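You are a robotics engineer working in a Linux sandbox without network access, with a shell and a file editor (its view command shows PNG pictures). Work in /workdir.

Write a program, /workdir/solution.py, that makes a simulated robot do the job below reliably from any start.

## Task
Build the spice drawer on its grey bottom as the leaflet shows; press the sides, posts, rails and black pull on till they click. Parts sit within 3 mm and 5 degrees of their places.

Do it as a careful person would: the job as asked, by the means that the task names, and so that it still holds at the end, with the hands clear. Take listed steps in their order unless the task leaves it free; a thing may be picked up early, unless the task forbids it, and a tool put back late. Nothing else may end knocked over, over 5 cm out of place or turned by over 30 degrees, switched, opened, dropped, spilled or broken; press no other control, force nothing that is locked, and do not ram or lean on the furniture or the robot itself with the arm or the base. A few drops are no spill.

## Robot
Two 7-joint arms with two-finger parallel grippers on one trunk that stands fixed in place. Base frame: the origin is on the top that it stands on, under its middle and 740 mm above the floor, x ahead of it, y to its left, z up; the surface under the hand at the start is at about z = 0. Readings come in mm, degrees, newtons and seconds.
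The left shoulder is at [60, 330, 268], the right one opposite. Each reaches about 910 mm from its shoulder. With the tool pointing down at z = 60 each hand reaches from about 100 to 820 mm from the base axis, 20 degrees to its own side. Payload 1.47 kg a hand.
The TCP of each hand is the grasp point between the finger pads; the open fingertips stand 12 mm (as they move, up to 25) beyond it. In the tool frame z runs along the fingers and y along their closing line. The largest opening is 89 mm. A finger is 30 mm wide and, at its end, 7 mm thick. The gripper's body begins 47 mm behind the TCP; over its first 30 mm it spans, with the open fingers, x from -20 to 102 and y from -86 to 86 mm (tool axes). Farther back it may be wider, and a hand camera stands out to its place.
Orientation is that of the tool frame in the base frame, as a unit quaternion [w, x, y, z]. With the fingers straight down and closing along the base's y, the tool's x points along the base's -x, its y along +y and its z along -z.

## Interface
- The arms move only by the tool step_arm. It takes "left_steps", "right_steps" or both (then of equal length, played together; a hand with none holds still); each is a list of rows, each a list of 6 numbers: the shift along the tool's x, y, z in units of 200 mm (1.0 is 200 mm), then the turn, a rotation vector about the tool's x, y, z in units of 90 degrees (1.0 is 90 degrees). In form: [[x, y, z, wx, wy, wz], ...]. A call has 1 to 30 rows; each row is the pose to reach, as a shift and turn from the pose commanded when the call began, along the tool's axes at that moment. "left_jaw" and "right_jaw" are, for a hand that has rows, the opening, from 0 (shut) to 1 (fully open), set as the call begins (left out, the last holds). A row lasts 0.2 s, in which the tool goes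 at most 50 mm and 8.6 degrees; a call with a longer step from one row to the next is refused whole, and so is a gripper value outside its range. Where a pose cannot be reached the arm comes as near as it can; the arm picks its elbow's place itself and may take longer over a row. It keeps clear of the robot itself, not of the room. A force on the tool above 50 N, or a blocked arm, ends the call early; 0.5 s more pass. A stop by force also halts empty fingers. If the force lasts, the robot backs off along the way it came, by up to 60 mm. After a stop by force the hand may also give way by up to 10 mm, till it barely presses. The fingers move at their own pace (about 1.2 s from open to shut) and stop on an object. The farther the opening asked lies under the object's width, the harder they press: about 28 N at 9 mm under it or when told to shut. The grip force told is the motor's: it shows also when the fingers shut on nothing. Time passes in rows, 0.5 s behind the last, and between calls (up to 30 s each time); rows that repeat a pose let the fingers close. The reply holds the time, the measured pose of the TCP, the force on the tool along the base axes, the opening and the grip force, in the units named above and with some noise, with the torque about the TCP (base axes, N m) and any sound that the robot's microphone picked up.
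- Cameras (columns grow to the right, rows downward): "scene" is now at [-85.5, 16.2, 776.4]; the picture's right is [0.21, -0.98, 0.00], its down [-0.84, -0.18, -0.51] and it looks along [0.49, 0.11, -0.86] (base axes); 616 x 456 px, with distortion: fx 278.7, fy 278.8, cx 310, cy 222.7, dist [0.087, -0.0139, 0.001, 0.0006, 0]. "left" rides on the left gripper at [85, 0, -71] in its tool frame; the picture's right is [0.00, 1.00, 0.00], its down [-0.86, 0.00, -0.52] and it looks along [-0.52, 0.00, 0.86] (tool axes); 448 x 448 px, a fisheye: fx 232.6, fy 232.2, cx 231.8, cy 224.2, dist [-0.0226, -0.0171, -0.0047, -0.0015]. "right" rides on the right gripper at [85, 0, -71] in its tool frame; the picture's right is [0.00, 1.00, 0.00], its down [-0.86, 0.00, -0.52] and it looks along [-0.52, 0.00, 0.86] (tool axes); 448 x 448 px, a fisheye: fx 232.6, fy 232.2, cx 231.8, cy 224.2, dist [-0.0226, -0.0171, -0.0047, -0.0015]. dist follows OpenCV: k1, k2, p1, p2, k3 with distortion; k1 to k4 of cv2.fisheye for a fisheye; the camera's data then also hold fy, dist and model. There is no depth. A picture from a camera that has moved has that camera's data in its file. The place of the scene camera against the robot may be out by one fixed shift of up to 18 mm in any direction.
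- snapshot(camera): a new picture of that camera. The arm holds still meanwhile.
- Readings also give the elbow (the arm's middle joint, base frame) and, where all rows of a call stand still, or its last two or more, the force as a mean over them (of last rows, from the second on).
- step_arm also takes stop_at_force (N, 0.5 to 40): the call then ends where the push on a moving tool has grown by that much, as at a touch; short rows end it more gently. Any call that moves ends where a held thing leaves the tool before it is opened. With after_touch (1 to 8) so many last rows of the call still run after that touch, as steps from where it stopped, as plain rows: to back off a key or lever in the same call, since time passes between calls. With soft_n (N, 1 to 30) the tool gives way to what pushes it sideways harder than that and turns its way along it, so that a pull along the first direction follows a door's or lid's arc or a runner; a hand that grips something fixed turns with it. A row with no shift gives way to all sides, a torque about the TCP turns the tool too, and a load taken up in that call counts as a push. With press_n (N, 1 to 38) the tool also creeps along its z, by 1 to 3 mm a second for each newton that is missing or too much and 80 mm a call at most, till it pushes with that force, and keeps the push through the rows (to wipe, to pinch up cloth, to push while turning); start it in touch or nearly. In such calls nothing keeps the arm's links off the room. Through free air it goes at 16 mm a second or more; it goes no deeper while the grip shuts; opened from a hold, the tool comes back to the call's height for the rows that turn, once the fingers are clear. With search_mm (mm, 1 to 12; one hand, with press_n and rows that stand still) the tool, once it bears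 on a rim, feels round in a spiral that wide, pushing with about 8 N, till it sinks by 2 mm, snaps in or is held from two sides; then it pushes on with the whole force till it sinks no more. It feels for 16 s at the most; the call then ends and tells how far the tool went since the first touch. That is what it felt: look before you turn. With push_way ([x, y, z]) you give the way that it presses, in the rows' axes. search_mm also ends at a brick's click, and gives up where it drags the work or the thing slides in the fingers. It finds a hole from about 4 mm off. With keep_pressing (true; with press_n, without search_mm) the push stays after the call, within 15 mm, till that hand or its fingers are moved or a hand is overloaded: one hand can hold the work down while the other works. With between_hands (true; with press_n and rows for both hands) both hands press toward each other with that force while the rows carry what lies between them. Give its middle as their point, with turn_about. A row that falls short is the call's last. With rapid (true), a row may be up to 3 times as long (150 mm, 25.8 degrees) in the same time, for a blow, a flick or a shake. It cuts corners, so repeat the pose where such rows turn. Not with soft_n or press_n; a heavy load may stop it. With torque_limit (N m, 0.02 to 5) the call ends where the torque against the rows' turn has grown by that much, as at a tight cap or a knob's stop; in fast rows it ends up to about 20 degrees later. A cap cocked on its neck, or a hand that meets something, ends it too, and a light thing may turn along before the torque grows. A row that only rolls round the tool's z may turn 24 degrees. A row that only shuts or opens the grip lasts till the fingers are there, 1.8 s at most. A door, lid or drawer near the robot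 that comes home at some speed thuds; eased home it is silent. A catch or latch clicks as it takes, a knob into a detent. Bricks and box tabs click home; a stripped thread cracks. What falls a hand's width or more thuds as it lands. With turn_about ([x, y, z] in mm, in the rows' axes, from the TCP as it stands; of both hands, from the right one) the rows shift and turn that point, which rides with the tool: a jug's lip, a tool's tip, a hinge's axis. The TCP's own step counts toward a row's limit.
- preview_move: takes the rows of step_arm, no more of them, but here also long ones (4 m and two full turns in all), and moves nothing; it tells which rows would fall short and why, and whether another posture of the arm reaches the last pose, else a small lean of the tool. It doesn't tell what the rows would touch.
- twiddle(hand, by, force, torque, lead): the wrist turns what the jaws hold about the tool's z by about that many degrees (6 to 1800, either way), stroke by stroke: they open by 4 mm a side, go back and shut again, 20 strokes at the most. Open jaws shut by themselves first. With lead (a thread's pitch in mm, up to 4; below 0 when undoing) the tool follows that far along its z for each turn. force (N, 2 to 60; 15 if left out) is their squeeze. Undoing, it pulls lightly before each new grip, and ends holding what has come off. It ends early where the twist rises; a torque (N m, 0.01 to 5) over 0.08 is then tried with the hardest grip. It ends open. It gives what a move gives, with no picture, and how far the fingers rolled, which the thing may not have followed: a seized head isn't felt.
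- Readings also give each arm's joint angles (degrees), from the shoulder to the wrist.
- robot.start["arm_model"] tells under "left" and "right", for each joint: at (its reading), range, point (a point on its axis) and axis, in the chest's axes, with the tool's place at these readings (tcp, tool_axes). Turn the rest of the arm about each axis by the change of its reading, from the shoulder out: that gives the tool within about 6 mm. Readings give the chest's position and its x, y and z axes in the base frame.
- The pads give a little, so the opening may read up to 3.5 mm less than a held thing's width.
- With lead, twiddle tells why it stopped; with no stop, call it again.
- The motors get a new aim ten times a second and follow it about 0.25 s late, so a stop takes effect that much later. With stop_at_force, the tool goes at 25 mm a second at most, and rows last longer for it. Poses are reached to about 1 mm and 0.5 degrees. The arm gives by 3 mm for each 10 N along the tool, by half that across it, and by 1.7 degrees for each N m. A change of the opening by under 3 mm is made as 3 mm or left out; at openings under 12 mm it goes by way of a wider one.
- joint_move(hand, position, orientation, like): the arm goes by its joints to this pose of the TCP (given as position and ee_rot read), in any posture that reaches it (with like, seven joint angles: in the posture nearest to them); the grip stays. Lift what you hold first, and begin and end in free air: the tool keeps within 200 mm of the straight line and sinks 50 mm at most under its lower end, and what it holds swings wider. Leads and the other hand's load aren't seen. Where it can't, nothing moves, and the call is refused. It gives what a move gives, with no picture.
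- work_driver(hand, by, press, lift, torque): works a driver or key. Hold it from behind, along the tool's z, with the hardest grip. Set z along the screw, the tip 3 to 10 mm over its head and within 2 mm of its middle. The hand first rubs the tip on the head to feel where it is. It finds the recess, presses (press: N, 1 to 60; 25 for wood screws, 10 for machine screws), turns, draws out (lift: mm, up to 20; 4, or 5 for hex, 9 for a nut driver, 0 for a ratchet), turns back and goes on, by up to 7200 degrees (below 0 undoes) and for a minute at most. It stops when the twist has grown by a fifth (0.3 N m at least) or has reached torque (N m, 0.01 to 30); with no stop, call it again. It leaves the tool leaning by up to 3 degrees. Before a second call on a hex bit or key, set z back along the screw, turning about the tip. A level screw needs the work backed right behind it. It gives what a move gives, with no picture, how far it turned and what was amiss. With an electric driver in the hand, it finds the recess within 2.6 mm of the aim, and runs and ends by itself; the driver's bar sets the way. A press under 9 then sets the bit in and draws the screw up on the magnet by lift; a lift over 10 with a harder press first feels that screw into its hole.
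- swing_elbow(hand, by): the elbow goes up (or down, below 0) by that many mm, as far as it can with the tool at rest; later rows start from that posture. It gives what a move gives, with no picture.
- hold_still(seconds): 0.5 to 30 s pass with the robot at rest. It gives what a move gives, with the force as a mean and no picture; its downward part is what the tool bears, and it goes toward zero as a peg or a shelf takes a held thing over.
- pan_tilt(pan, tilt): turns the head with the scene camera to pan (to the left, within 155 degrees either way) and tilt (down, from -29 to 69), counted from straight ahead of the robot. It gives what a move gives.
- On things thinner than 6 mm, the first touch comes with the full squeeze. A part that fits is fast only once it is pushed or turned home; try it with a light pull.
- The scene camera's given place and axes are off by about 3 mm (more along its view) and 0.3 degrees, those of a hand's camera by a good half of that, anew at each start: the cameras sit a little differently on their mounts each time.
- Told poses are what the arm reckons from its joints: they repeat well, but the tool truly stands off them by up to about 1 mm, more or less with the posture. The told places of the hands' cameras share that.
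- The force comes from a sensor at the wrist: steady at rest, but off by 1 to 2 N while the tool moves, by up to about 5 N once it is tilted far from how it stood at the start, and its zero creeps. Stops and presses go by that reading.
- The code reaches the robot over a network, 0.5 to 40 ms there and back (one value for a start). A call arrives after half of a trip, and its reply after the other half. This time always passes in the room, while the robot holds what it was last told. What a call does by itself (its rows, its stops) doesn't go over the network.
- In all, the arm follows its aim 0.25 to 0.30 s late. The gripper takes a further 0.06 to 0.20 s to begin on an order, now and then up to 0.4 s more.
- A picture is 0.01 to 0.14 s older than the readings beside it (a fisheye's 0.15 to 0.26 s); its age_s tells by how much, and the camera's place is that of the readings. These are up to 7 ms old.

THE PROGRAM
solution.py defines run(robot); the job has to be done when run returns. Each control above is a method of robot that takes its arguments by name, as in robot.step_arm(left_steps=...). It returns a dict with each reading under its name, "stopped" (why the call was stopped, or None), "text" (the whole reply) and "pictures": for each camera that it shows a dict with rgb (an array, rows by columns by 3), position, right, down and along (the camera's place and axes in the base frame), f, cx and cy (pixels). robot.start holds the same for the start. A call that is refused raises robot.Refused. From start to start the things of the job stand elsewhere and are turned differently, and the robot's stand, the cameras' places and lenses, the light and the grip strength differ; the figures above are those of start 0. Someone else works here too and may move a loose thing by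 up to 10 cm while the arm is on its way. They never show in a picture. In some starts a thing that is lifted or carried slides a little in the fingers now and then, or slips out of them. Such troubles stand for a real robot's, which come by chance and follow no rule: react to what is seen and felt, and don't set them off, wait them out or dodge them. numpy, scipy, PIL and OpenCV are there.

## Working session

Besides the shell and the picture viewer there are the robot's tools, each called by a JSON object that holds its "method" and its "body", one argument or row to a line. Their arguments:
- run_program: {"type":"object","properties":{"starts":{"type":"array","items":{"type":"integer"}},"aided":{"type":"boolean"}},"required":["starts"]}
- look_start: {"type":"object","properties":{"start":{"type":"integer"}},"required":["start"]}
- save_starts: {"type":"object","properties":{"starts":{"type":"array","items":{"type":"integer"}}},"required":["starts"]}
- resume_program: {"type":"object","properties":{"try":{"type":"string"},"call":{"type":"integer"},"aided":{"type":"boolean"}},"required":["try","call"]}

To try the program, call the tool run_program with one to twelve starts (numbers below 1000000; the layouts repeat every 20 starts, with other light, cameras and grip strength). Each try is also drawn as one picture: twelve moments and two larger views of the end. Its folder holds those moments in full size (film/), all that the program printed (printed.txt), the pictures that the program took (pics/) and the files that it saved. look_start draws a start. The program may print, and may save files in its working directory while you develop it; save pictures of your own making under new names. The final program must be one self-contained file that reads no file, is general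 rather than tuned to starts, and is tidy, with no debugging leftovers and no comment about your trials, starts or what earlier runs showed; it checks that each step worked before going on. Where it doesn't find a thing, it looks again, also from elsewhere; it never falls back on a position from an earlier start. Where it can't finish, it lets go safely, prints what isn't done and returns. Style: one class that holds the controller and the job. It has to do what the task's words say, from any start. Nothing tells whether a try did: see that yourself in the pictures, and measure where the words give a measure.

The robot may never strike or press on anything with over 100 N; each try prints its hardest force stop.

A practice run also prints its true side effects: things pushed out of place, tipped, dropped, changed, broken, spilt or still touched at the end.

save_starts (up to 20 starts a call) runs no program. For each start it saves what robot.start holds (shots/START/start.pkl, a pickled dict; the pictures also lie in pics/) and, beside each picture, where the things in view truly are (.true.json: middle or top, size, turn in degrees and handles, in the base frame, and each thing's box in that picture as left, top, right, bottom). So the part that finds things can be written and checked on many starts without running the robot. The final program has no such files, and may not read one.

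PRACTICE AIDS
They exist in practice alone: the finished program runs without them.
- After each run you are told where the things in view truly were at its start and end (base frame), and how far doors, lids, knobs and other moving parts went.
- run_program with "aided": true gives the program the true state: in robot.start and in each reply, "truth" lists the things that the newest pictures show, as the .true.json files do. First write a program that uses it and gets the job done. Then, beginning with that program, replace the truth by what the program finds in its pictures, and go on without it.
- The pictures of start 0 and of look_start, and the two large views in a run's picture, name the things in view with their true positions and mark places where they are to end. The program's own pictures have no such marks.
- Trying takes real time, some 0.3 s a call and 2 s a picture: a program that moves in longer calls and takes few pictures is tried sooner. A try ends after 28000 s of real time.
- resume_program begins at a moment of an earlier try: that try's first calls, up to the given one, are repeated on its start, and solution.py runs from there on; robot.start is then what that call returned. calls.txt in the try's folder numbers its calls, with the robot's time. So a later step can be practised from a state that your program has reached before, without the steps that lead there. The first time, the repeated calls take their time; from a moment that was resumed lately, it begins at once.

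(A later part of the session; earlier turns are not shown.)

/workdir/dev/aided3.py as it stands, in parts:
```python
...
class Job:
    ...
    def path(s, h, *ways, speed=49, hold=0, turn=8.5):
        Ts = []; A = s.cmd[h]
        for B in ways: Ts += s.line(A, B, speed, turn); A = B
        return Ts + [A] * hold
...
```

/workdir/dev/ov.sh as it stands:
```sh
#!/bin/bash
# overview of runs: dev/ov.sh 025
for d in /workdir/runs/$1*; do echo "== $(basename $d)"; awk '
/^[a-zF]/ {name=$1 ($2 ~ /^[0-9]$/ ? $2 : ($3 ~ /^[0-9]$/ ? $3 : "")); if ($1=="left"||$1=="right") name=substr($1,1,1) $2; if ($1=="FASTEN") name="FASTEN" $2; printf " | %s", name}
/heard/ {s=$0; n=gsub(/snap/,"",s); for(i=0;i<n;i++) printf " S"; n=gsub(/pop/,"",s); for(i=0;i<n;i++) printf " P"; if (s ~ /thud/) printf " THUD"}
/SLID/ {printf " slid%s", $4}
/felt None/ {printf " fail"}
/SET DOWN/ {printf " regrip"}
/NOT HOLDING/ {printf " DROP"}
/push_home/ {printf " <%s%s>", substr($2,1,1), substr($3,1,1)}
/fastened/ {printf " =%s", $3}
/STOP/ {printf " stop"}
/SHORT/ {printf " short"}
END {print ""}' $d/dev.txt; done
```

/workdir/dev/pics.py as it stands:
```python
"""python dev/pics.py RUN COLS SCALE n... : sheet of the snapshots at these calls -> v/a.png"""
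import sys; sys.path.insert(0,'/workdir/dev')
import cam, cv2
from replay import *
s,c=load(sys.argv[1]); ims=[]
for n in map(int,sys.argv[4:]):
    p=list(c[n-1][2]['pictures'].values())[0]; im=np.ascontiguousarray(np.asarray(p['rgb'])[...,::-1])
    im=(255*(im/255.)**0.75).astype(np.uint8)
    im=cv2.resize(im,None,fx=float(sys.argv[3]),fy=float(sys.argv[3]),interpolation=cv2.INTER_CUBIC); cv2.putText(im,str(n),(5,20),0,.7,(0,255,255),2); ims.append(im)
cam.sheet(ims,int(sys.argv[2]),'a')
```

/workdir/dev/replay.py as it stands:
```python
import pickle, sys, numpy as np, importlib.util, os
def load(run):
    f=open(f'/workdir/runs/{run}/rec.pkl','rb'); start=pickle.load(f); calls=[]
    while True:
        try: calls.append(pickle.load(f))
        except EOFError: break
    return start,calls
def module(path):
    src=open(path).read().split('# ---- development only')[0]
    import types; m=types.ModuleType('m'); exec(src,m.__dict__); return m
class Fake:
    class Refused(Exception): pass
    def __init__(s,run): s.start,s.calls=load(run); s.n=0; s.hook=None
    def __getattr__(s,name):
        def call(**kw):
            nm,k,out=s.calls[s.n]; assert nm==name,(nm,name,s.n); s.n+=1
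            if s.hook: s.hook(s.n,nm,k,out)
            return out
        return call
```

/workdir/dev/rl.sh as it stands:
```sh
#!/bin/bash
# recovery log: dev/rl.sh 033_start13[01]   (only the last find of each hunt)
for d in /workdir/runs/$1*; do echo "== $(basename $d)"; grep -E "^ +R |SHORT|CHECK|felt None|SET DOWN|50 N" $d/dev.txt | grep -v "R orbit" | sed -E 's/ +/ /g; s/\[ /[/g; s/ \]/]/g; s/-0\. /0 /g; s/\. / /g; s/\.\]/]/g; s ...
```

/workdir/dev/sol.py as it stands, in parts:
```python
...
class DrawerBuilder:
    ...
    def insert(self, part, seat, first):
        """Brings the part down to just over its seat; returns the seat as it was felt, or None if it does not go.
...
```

```bash
cd /workdir; bash dev/ov.sh 050; bash dev/rl.sh 050
```

```text
== 050_start222
 | plan | lside S | rside S | FASTEN2 =2 | back P S | front P S P | oak1 | oak2 | oak3 fail | walnut1 | walnut2 | walnut3 | post1 THUD DROP stop stop stop regrip stop | FASTEN1 <ls> S P S =2 S | post2 S | post3 THUD DROP | FASTEN4 =4 P P stop stop S stop stop stop stop stop stop stop stop P stop stop stop stop S stop stop
== 050_start223
 | plan | lside S P S | rside S | FASTEN2 =2 | back P S P S | front P stop fail regrip slid16.9 regrip stop | FASTEN1 <ls> <rs> S =2 P slid6.3 | oak1 P S | oak2 fail | oak3 fail slid4.5 stop fail regrip slid8.0 | FASTEN1 <ls> <rs> S =2 | walnut1 P | walnut2 | walnut3 | post1 THUD DROP stop THUD stop regrip stop | FASTEN1 <ls> S =2 P S P S | post2 S | post3 P S | post4 THUD DROP stop stop regrip stop | FASTEN3 <ls> S <rs> S =5 S | FASTEN6 =6 | lrail <lr> S | rrail <rr> S | pull P P <p(> S | FASTEN7 <ls> S <rs> S =9
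== 050_start224
 | plan | lside S | rside S | FASTEN2 =2 | back P S | front P | oak1 fail | oak2 | oak3 | walnut1 | walnut2 | walnut3 P S | post1 P S S | post2 THUD DROP P stop stop regrip stop | FASTEN1 <ls> S P S P S <rs> S P S P S P S =3 S | post3 P S | post4 THUD DROP stop stop stop stop regrip stop | FASTEN4 <ls> S =5 S P | FASTEN5 <ls> S =6 | lrail S | rrail <rr> S | pull P S | FASTEN8 <ls> S P <rs> S =9
== 050_start225
 | plan | lside S | rside S | FASTEN2 =2 | back P S | front | oak1 | oak2 | oak3 | walnut1 | walnut2 | walnut3 | post1 S | post2 THUD DROP regrip stop | FASTEN3 =3 S | post3 S P S | post4 THUD DROP stop stop regrip stop | FASTEN5 =5 S | FASTEN6 =6 | lrail S | rrail <rr> S | pull S P | FASTEN8 <ls> S P S P S P S P S =9
== 050_start229
 | plan | lside S | rside S | FASTEN2 =2 | back P S P S | front | oak1 fail | oak2 | oak3 | walnut1 slid1.7 P | walnut2 | walnut3 | post1 THUD DROP stop stop stop stop regrip stop slid8.9 DROP stop | FASTEN1 <ls> S =2 P S S | post2 P S | post3 P S | post4 THUD DROP stop regrip stop | FASTEN3 <ls> S <rs> S =5 S | FASTEN6 =6 | lrail S | rrail <rr> S | pull P <p(> S | FASTEN8 <ls> S =9
== 050_start231
 | plan | lside S | rside S | FASTEN2 =2 | back P S P S P S | front P | oak1 | oak2 | oak3 | walnut1 | walnut2 | walnut3 | post1 S | post2 THUD DROP stop regrip stop | FASTEN2 <ls> S P S =3 P S S | post3 THUD DROP short stop short short stop P stop stop stop stop | FASTEN3 <ls> <rs> S =4 P stop P stop stop
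== 050_start232
 | plan | lside S | rside <rs> S | FASTEN2 =2 | back P S P S P S P | front slid16.2 P S P stop | oak1 | oak2 | oak3 | walnut1 | walnut2 slid1.8 | walnut3 | post1 S | post2 THUD DROP regrip stop | FASTEN1 <ls> S <rs> S =3 S P | post3 P S | post4 THUD DROP stop regrip stop | FASTEN3 <ls> S <rs> S =5 P S | FASTEN5 <ls> S =6 | lrail S | rrail S | pull P S | FASTEN8 <ls> S P S =9
== 050_start233
 | plan | lside S | rside stop DROP DROP | FASTEN1 =1 S | FASTEN2 =2 | back P S | front slid16.0 P S | oak1 | oak2 | oak3 | walnut1 | walnut2 | walnut3 | post1 THUD DROP | FASTEN2 =2 P S stop stop stop | FASTEN2 =2 P stop stop S stop | FASTEN2 =2 stop stop
== 050_start222
 | felt None
 DROPPED post 1 #457 [-84 -159 128]
 retrieve post 1 #457
 found [-90 -154 -11 -73 -3 -68] 0.60 e[-0.7 -0.2 0.5] tilt 90 (3) | grasp #478 c22.6 w 24 open 45 depth 4 lean 15 tilt 12 mid | snatch True 9.6 short 0.9 | lay_down #482
 found [-5 -259 -10 -153 1 177] 0.67 e[-1.4 -0.1 1.3] tilt 90 (3) | grasp #510 c5.2 w 10 open 27 depth 7 lean 0 tilt 1  | snatch True 9.6 short 0.7 | hang True #522 9.6 | SET DOWN #524 | retrieved False 159 s
 DROPPED post 3 #626 [-78 148 163]
 retrieve post 3 #626
 found [-81 140 3 -172 -81 -85] 0.44 e[0 0.6 0.1] tilt 21 (3) | retrieved False 28 s
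 STOP stopped in row 2 (left hand): the force on the tool passed its limit at 50 N (the readings are from after the stop
 retrieve post 3 #658
 found [-95 140 -8 -93 -7 -160] 0.51 e[-0.8 0.4 0] tilt 72 (3) | drag #679 [12 12 -0] c33.7 tilt 17
 found [-93 141 -7 95 -1 21] 0.53 e[0.8 0.3 1.2] tilt 72 (3) | grasp #705 c40.1 w 10 open 18 depth 2 lean 13 tilt 31 mid | snatch False 18.0 short 1.6
 found [-94 141 -8 -93 -1 -157] 0.55 e[-0.3 0.1 -0] tilt 72 (3) | grasp #729 c48.9 w 10 open 15 depth 1 lean 10 tilt 35  | snatch False 14.8 short 3.2
 found [-94 141 -7 93 -2 22] 0.51 e[-0.1 0.1 0.6] tilt 72 (3) | drag #753 [16 17 0] c47.4 tilt 29
 found [-93 141 -9 83 2 19] 0.52 e[-0.7 0.8 -1.1] tilt 72 (3) | drag #779 [13 26 0] c42.5 tilt 28
 found [-95 141 -8 107 1 19] 0.54 e[-1.9 0.5 0] tilt 72 (6) | drag #825 [9 3 0] c38.3 tilt 16
 found [28 -2 25 86 -10 178] 0.44 e[-57.9 122.6 -43.3] tilt 0 (20) | grasp #991 c9.5 w 10 open 25 depth 18 lean 0 tilt 10 mid | snatch True 6.0 short -0.0 | lay_down #995
 found [108 87 62 22 1 86] 0.42 e[24.5 213.5 -11.7] tilt 1 (10) | grasp #1073 c3.8 w 10 open 31 depth 9 lean 0 tilt 3  | snatch False 30.8 short 6.3
 found [131 97 8 -169 -2 85] 0.51 e[223.2 -44.1 15.8] tilt 73 (3) | drag #1099 [15 38 -0] c21.3 tilt 21
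 found [104 -89 25 158 18 -92] 0.51 e[19.5 34.9 -48.5] tilt 1 (8) | drag #1166 [-10 0 0] c27.2 tilt 13
 found [109 -88 41 -178 12 90] 0.59 e[24.7 36.2 -31.9] tilt 1 (10) | drag #1252 [-20 -8 -0] c21.5 tilt 32
 found [107 89 41 140 21 -93] 0.48 e[200 -51.7 49.4] tilt 73 (10) | drag #1338 [-11 7 0] c34.6 tilt 4
 found [108 25 41 -143 14 -91] 0.51 e[23.4 148.9 -32] tilt 1 (3) | drag #1362 [-19 2 -0] c18.2 tilt 11
== 050_start223
 | felt None | SET DOWN #155
 retrieve front #169
 found [-23 438 43 1 2 -0] 0.63 e[0.6 8.7 -0.6] tilt 2 (3) | grasp #190 c0.6 w 18 open 40 depth 21 lean 0 tilt 2  | snatch True 18.0 short -0.6 | SET DOWN #194
 found [-19 438 40 0 0 -0] 0.65 e[1.4 8.7 -0.3] tilt 0 (3) | retrieved False 148 s | felt None | felt None | felt None | SET DOWN #479
 retrieve oak divider 3 #498
 found [-20 312 7 0 0 -0] 0.62 e[1.1 0.4 -0.3] tilt 0 (3) | retrieved False 32 s
 DROPPED post 1 #710 [-91 -169 145]
 retrieve post 1 #710
 found [-64 -171 -10 75 7 177] 0.62 e[0.5 1.4 1.1] tilt 90 (3) | grasp #731 c22.7 w 40 open 62 depth 4 lean 0 tilt 7 mid | snatch True 9.6 short 0.6 | lay_down #735
 found [-55 -254 -10 51 1 172] 0.66 e[1.1 1.3 1] tilt 90 (3) | grasp #763 c5.1 w 10 open 31 depth 7 lean 0 tilt 1  | snatch True 9.9 short 1.3 | hang True #775 9.9 | SET DOWN #777 | retrieved False 159 s
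 DROPPED post 4 #941 [81 158 159]
 retrieve post 4 #941
 found [55 166 -11 -127 -1 -22] 0.66 e[0.8 0.3 0.4] tilt 90 (3) | grasp #962 c16.2 w 41 open 58 depth 5 lean 0 tilt 1 mid | snatch False 57.3 short 0.2
 found [55 159 -11 -126 2 -90] 0.62 e[1.2 -0.9 0.1] tilt 90 (3) | grasp #988 c13.5 w 10 open 31 depth 4 lean 0 tilt 2 mid | snatch True 9.9 short -0.3 | lay_down #992
 found [-4 261 -10 -122 0 1] 0.60 e[0.8 0.8 0.9] tilt 90 (3) | grasp #1020 c5.6 w 10 open 30 depth 7 lean 0 tilt 0  | snatch True 9.6 short 0.1 | hang True #1032 9.6 | SET DOWN #1034 | retrieved False 215 s
== 050_start224
 | felt None
 DROPPED post 2 #448 [88 -159 139]
 retrieve post 2 #448
 found [61 -151 -10 -93 -6 -18] 0.67 e[145.3 -26.4 -77.9] tilt 0 (3) | grasp #469 c19.0 w 41 open 59 depth 5 lean 2 tilt 6 mid | snatch True 9.5 short 0.1 | lay_down #473
 found [-13 -263 -14 -84 0 179] 0.49 e[0.4 -3.2 -3.4] tilt 90 (3) | grasp #501 c11.4 w 10 open 26 depth 2 lean 0 tilt 0  | snatch True 9.5 short 0.8 | hang True #513 9.5 | SET DOWN #515 | retrieved False 159 s
 DROPPED post 4 #668 [81 150 135]
 retrieve post 4 #668
 found [51 155 -11 -87 -10 -5] 0.70 e[-0.6 0.5 -0.1] tilt 90 (3) | grasp #689 c23.0 w 40 open 57 depth 2 lean 0 tilt 10 mid | snatch False 56.6 short 1.6
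 found [51 155 -11 88 5 171] 0.69 e[-0.4 0.8 0.1] tilt 90 (3) | drag #713 [8 -2 -0] c17.8 tilt 5
 STOP stopped in row 2 (left hand): the force on the tool passed its limit at 50 N (the readings are from after the stop
 found [51 156 -10 -100 -9 -8] 0.67 e[-0.6 1.8 0.9] tilt 90 (3) | grasp #739 c23.9 w 41 open 60 depth 4 lean 0 tilt 1 mid | snatch True 39.5 short -0.0 | lay_down #743
 found [-5 261 -11 -89 1 81] 0.55 e[0.7 1.1 0.4] tilt 90 (3) | grasp #771 c5.7 w 10 open 29 depth 6 lean 0 tilt 1  | snatch True 9.5 short 0.7 | hang True #783 9.5 | SET DOWN #785 | retrieved False 275 s
== 050_start225
 DROPPED post 2 #414 [87 -161 145]
 retrieve post 2 #414
 found [86 -171 -3 -101 35 88] 0.49 e[0.1 0.5 0] tilt 56 (3) | grasp #435 c6.9 w 10 open 31 depth 10 lean 21 tilt 14  | snatch True 10.0 short 0.4 | hang True #447 9.5 | SET DOWN #449 | retrieved False 94 s
 DROPPED post 4 #539 [80 159 146]
 retrieve post 4 #539
 found [107 151 -9 162 -8 -21] 0.61 e[0.9 0.6 1.8] tilt 90 (3) | grasp #560 c19.8 w 41 open 58 depth 3 lean 0 tilt 8 mid | snatch True 9.5 short 0.6 | lay_down #564
 found [4 261 -10 154 -1 179] 0.62 e[0.6 1.2 1.3] tilt 90 (3) | grasp #592 c5.2 w 10 open 32 depth 7 lean 0 tilt 1  | snatch True 9.5 short 0.4 | hang True #604 9.5 | SET DOWN #606 | retrieved False 160 s
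== 050_start229
 | felt None
 DROPPED post 1 #452 [-82 -145 153]
 retrieve post 1 #452
 found [-54 -145 -9 120 -13 4] 0.60 e[1 0.4 2.5] tilt 90 (3) | grasp #473 c21.6 w 40 open 59 depth 2 lean 0 tilt 13 mid | snatch False 58.9 short 1.2
 found [-41 -142 -11 67 0 6] 0.58 e[-0.5 1 -0.2] tilt 90 (3) | grasp #499 c18.0 w 41 open 61 depth 5 lean 3 tilt 3 mid | snatch True 40.0 short 0.1 | lay_down #503
 found [-12 -260 -10 -78 2 -84] 0.60 e[0.5 1.3 1] tilt 90 (3) | grasp #531 c5.7 w 10 open 30 depth 6 lean 0 tilt 2  | snatch True 9.6 short 0.4 | hang True #543 9.6 | SET DOWN #545 | retrieved False 219 s
 DROPPED post 4 #687 [89 146 149]
 retrieve post 4 #687
 found [116 149 -10 -139 3 -172] 0.54 e[1.2 0.3 0.8] tilt 90 (3) | grasp #708 c15.4 w 41 open 62 depth 5 lean 2 tilt 3 mid | snatch True 40.0 short -0.0 | lay_down #712
 found [-9 260 -11 81 0 93] 0.47 e[0.9 0.4 0.2] tilt 90 (3) | grasp #740 c5.7 w 10 open 32 depth 6 lean 0 tilt 0  | snatch True 9.6 short 0.5 | hang True #752 9.6 | SET DOWN #754 | retrieved False 162 s
== 050_start231
 DROPPED post 2 #414 [80 -152 136]
 retrieve post 2 #414
 found [96 -174 -10 52 0 162] 0.59 e[-0.7 0.9 1.4] tilt 90 (3) | grasp #435 c14.1 w 41 open 61 depth 8 lean 0 tilt 0 mid | snatch True 10.1 short -0.1 | lay_down #439
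 found [23 -259 -10 56 -1 -176] 0.65 e[-0.5 0 1.2] tilt 90 (3) | grasp #467 c5.7 w 10 open 29 depth 6 lean 0 tilt 1  | snatch True 9.4 short 0.9 | hang True #479 9.4 | SET DOWN #481 | retrieved False 158 s
 DROPPED post 3 #630 [-82 145 137]
 retrieve post 3 #630
 found [-57 -414 20 16 -13 16] 0.47 e[27.9 -289.3 -48.4] tilt 0 (23)
 SHORT ['left hand out of reach, approached as far as the arm can: row 8 (row 8: the arm is stretched; short by 17.0 mm 
 found [-58 -441 12 -33 13 -30] 0.52 e[26.7 -316.4 -55.8] tilt 0 (2) | grasp #825 c12.1 w 10 open 30 depth 6 lean 0 tilt 13 mid
 SHORT ['left hand out of reach, approached as far as the arm can: row 2 (row 2: the arm is stretched; short by 5.0 mm a
 EXC Refused('it found no way there; nothing moved')
 SHORT ['left hand out of reach, approached as far as the arm can: row 2 (row 2: the arm is stretched; short by 3.0 mm a
 found [-84 -114 36 162 22 -179] 0.41 e[0.6 11 -31.9] tilt 0 (27) | drag #1023 [-8 31 -0] c30.7 tilt 14
 found [84 -114 39 176 4 177] 0.37 e[-0.9 11.1 -28.6] tilt 180 (14) | drag #1129 [2 23 -0] c30.0 tilt 12
 found [-112 135 0 -3 9 178] 0.34 e[-26.9 -3.9 -3] tilt 20 (42) | drag #1494 [-7 30 -0] c27.7 tilt 15
 found [-115 -31 39 41 15 -90] 0.47 e[-30.7 94.2 -28.9] tilt 0 (26) | grasp #1721 c48.7 w 10 open 15 depth 4 lean 0 tilt 25 mid | snatch False 14.7 short 16.6
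 found [-27 -113 32 -80 -13 2] 0.41 e[57.5 11.4 -35.6] tilt 0 (25) | drag #1945 [3 21 -0] c15.9 tilt 9
 found [35 -114 39 -176 -22 -1] 0.38 e[-50.4 10.7 -29.4] tilt 180 (20) | drag #2109 [9 5 -0] c27.6 tilt 13
 found [-116 -87 40 -83 2 -90] 0.52 e[-31.4 37.4 -28.1] tilt 0 (33) | grasp #2376 c41.8 w 10 open 21 depth 3 lean 0 tilt 34 mid | snatch False 20.6 short 13.9
 found [-85 138 2 107 78 72] 0.40 e[-0.5 -0.8 -1] tilt 21 (24) | retrieved False 4651 s
== 050_start232
 DROPPED post 2 #430 [78 -168 132]
 retrieve post 2 #430
 found [121 -161 -10 54 1 119] 0.58 e[0 -0.8 0.9] tilt 90 (3) | grasp #451 c5.0 w 10 open 32 depth 7 lean 0 tilt 1  | snatch True 10.0 short 0.1 | hang True #463 10.0 | SET DOWN #465 | retrieved False 94 s
 DROPPED post 4 #586 [88 152 142]
 retrieve post 4 #586
 found [67 161 -9 -118 0 -30] 0.57 e[-1.6 0.5 1.8] tilt 90 (3) | grasp #607 c14.1 w 40 open 57 depth 8 lean 0 tilt 0 mid | snatch True 9.5 short -0.3 | lay_down #611
 found [-2 260 -10 -133 2 1] 0.56 e[-0.8 -0.3 1.2] tilt 90 (3) | grasp #639 c5.7 w 10 open 31 depth 6 lean 0 tilt 2  | snatch True 9.5 short 0.4 | hang True #651 9.5 | SET DOWN #653 | retrieved False 157 s
== 050_start233
 retrieve right side #60
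 found [-18 -190 24 0 0 -0] 0.61 e[1 0.3 5.1] tilt 0 (3) | retrieved False 33 s
 DROPPED post 1 #429 [-91 -147 153]
 retrieve post 1 #429
 found [-90 -148 5 172 -86 -96] 0.36 e[1.6 0 0.9] tilt 0 (21) | retrieved False 393 s
 STOP stopped in row 2 (right hand): the force on the tool passed its limit at 50 N (the readings are from after the sto
 STOP stopped in row 1 (right hand): the force on the tool passed its limit at 50 N (the readings are from after the sto
 retrieve post 1 #606
 found [108 -88 33 -87 4 -94] 0.39 e[200.1 59.6 28.6] tilt 0 (10) | retrieved False 143 s
 STOP stopped in row 2 (right hand): the force on the tool passed its limit at 50 N (the readings are from after the sto
 retrieve post 1 #685
 found [108 -25 31 -72 17 -88] 0.38 e[200.4 122.3 26.7] tilt 0 (11) | retrieved False 171 s
 STOP stopped in row 12 (right hand): the force on the tool passed its limit at 50 N (the readings are from after the st
```

```bash
cd /workdir; python - <<'E'
import sys; sys.path.insert(0,'/workdir/dev')
from replay import *
from scipy.spatial.transform import Rotation as R
np.set_printoptions(precision=1,suppress=True,linewidth=170)
KS = {2:(305,170),4:(355,20),11:(355,70),13:(305,20)}
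for run in ('050_start224','050_start222','050_start231','050_start233'):
    s,c=load(run); K=KS[int(run.split('start')[1])%20]; B=np.array([K[0]+18,K[1],31])
    for n,(nm,kw,o) in enumerate(c):
        if o.get('stopped') and 'limit' in o['stopped']:
            h='left' if 'left hand' in o['stopped'] else 'right'
            print(run,n+1)
            for k in (n-2,n-1,n):
                nm,kw,o=c[k]
                if h+'_position' in o: print('   ',k+1,nm,len(kw.get(h+'_steps',[])),kw.get('stop_at_force'),np.array(o[h+'_position'])-B,R.from_quat(np.roll(o[h+'_ee_rot'],-1)).as_matrix().T[[0,2]].round(2).tolist(),o[h+'_force'],o[h+'_width'],np.array(kw.get(h+'_steps',[[0]*6])[-1][:3])*200,(o.get('stopped') or '')[:18])
    del s,c
E
```

```text
050_start224 717
    715 step_arm 8 4 [ 50.3 157.3  18. ] [[0.1, -0.99, 0.09], [0.01, -0.09, -1.0]] [-0.5, 1.1, 1.1] 0.0 [-3.6  0.3 37.8] stopped in row 8 (
    716 step_arm 1 None [ 50.4 157.4  17.9] [[0.1, -0.99, 0.09], [0.01, -0.09, -1.0]] [-5.3, 3.0, 13.1] 0.0 [-0.4  0.   4. ] 
    717 step_arm 2 20 [ 51.9 157.7  18.3] [[0.1, -0.99, 0.08], [-0.0, -0.08, -1.0]] [-0.4, 0.8, 1.3] 0.0 [ 2.9 -7.3  0.3] stopped in row 2 (
050_start222 655
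    653 step_arm 4 10 [-106.2  140.4  121.9] [[0.94, -0.2, -0.26], [-0.26, 0.05, -0.97]] [0.0, -0.2, 0.3] 25.6 [21.2 -0.  79.2] 
    655 step_arm 2 None [-88.9 140.1  83.1] [[0.96, -0.08, -0.27], [-0.27, 0.02, -0.96]] [-3.7, 0.5, 4.2] 25.6 [44.6 -5.7 58.4] stopped in row 2 (
050_start222 658
    656 step_arm 12 8 [-89.  140.7  83.1] [[0.96, -0.08, -0.27], [-0.27, 0.02, -0.96]] [-1.9, -0.2, 0.8] 25.6 [26.2 -1.2 50.9] stopped in row 2 (
    657 step_arm 1 None [-88.9 140.5  83.1] [[0.96, -0.08, -0.27], [-0.27, 0.02, -0.96]] [-4.6, 1.1, 2.4] 25.6 [ 0. -0.  0.] 
    658 step_arm 1 None [-88.7 139.6  82.8] [[0.96, -0.06, -0.28], [-0.28, 0.01, -0.96]] [-1.9, 0.5, 1.8] 25.6 [15.3 -0.6 12.5] stopped in row 1 (
050_start231 825
    823 step_arm 2 None [ -33.5 -488.3  249.3] [[1.0, 0.0, 0.0], [0.0, -0.0, -1.0]] [-0.1, -0.7, 0.0] 23.4 [0. 0. 0.] 
    824 step_arm 0 None [ -28.9 -506.4  257.7] [[1.0, -0.04, 0.01], [0.01, 0.05, -1.0]] [14.7, -47.1, 9.3] 17.5 [0 0 0] 
    825 step_arm 2 None [ -28.3 -507.   258.8] [[1.0, -0.05, 0.01], [0.01, 0.08, -1.0]] [-0.9, -1.4, -0.1] 23.1 [0. 0. 0.] stopped in row 1 (
050_start231 2608
    2606 step_arm 0 None [-32.6 379.8 248.7] [[1.0, -0.01, 0.0], [0.0, -0.0, -1.0]] [-0.7, 0.3, -0.4] 0.0 [0 0 0] 
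    2607 step_arm 0 None [-32.6 379.8 248.6] [[1.0, -0.01, 0.0], [0.0, -0.0, -1.0]] [-0.6, 0.4, -0.4] 0.0 [0 0 0] 
    2608 step_arm 11 None [-143.8  133.4  117. ] [[0.99, 0.14, 0.01], [0.01, 0.0, -1.0]] [-2.6, 1.7, 4.2] 27.3 [-112.5  241.5  157. ] stopped in row 11 
050_start233 603
    601 step_arm 7 None [-149.4 -144.9   98.9] [[0.99, 0.14, 0.0], [0.0, 0.01, -1.0]] [-2.0, 3.5, 6.4] 30.0 [-59.    0.6  59.7] 
    603 step_arm 2 None [-131.8 -143.3   88. ] [[0.99, 0.11, 0.0], [-0.0, 0.01, -1.0]] [-0.1, -1.1, 1.4] 38.9 [57.1  9.2 46.8] stopped in row 2 (
050_start233 606
    604 step_arm 15 8 [-127.9 -140.8   86.5] [[1.0, 0.1, 0.01], [0.01, 0.02, -1.0]] [1.2, 1.5, 5.5] 38.1 [39.7  7.3 63.1] stopped in row 4 (
    605 step_arm 1 None [-129.2 -140.9   87.6] [[1.0, 0.08, -0.0], [-0.0, 0.01, -1.0]] [0.5, 2.9, 7.0] 33.9 [0. 0. 0.] 
    606 step_arm 1 None [-122.9 -142.4   87.4] [[1.0, 0.08, 0.0], [0.0, 0.02, -1.0]] [1.3, -2.2, 3.7] 48.4 [35.5  9.1 21.8] stopped in row 1 (
050_start233 682
    680 step_arm 13 None [-150.2 -143.7   95.8] [[0.99, 0.14, 0.01], [0.01, 0.0, -1.0]] [0.3, 4.0, 7.9] 30.8 [-167.  -293.6  157.3] 
    682 step_arm 2 None [-139.9 -144.7   88.6] [[0.99, 0.11, -0.0], [0.0, -0.0, -1.0]] [-0.9, -2.7, 3.7] 40.3 [57.  10.1 47.3] stopped in row 2 (
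050_start233 685
    683 step_arm 17 8 [-136.5 -142.4   88.1] [[0.99, 0.1, 0.01], [0.01, 0.0, -1.0]] [0.6, -1.2, 4.4] 37.5 [47.5  6.3 66.9] stopped in row 4 (
    684 step_arm 1 None [-137.5 -142.2   87.9] [[1.0, 0.1, -0.0], [0.0, -0.0, -1.0]] [0.7, 1.3, 4.1] 33.9 [-0.  0.  0.] 
    685 step_arm 2 None [-127.1 -140.    88.3] [[1.0, 0.08, 0.01], [0.01, 0.02, -1.0]] [-1.8, 0.2, 3.8] 48.7 [43.7  8.1 26.7] stopped in row 2 (
050_start233 769
    767 step_arm 10 None [  16.8 -439.7  248.3] [[1.0, 0.0, -0.0], [-0.0, -0.0, -1.0]] [-0.3, 0.4, 0.4] 0.0 [ -74.4  415.4 -132.7] 
    768 joint_move 0 None [  16.9 -440.2  249.3] [[1.0, 0.0, -0.0], [-0.0, -0.0, -1.0]] [0.0, 0.2, 0.5] 0.0 [0 0 0] 
    769 step_arm 13 None [-149.7 -146.6  120.5] [[0.99, 0.13, 0.0], [0.0, -0.01, -1.0]] [-0.3, -0.6, 4.4] 26.0 [-166.3 -293.7  155.5] stopped in row 12 
```

```bash
cd /workdir; python - <<'E'
import sys; sys.path.insert(0,'/workdir/dev')
from replay import *
s,c=load('050_start231'); print([n+1 for n in range(628,665) if c[n][0]=='snapshot'])
E
python dev/pics.py 050_start231 4 0.85 $(python - <<'E'
import sys; sys.path.insert(0,'/workdir/dev')
from replay import *
s,c=load('050_start231'); print(*[n+1 for n in range(628,700) if c[n][0]=='snapshot'][:4])
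E
); awk '/DROPPED post 3/{p=1} p' runs/050_start231/dev.txt | grep " R " | head -14 | cut -c1-140
```

```text
[634, 636, 638, 640, 644, 646, 648, 650, 654, 656, 658, 660, 664]
  R DROPPED post 3 #630 [-82. 145. 137.]
  R retrieve post 3 #630
  R orbit #641 [-82. 145. 169.]
  R   found [ -82.  -87.   53.  -83.   -8. -175.] share 0.47 err [  2.2  38.3 -15.5] tilt 0
  R orbit #651 [-82. -87. 141.]
  R   found [ 93. 100.  51. 131.  32.  22.] share 0.40 err [177.8 -39.4  48.2] tilt 20
  R orbit #661 [ 93. 100. 116.]
  R   found [-117.   87.   36.   86.   30.  -96.] share 0.49 err [-32.6 -52.   33.2] tilt 20
  R orbit #671 [-117.   87.  155.]
  R   found [-116.   89.   38. -176.   32.  -89.] share 0.45 err [-31.8 -50.5  34.7] tilt 20
  R   found [-117.   86.   37.    4.   37.  -87.] share 0.46 err [-32.1 -52.7  34.4] tilt 20
  R orbit #682 [-117.   86.  169.]
  R   found [ -81.  -97.   52.   56.   -5. -177.] share 0.46 err [  3.5  27.8 -15.6] tilt 0
  R orbit #692 [-81. -97. 141.]
```

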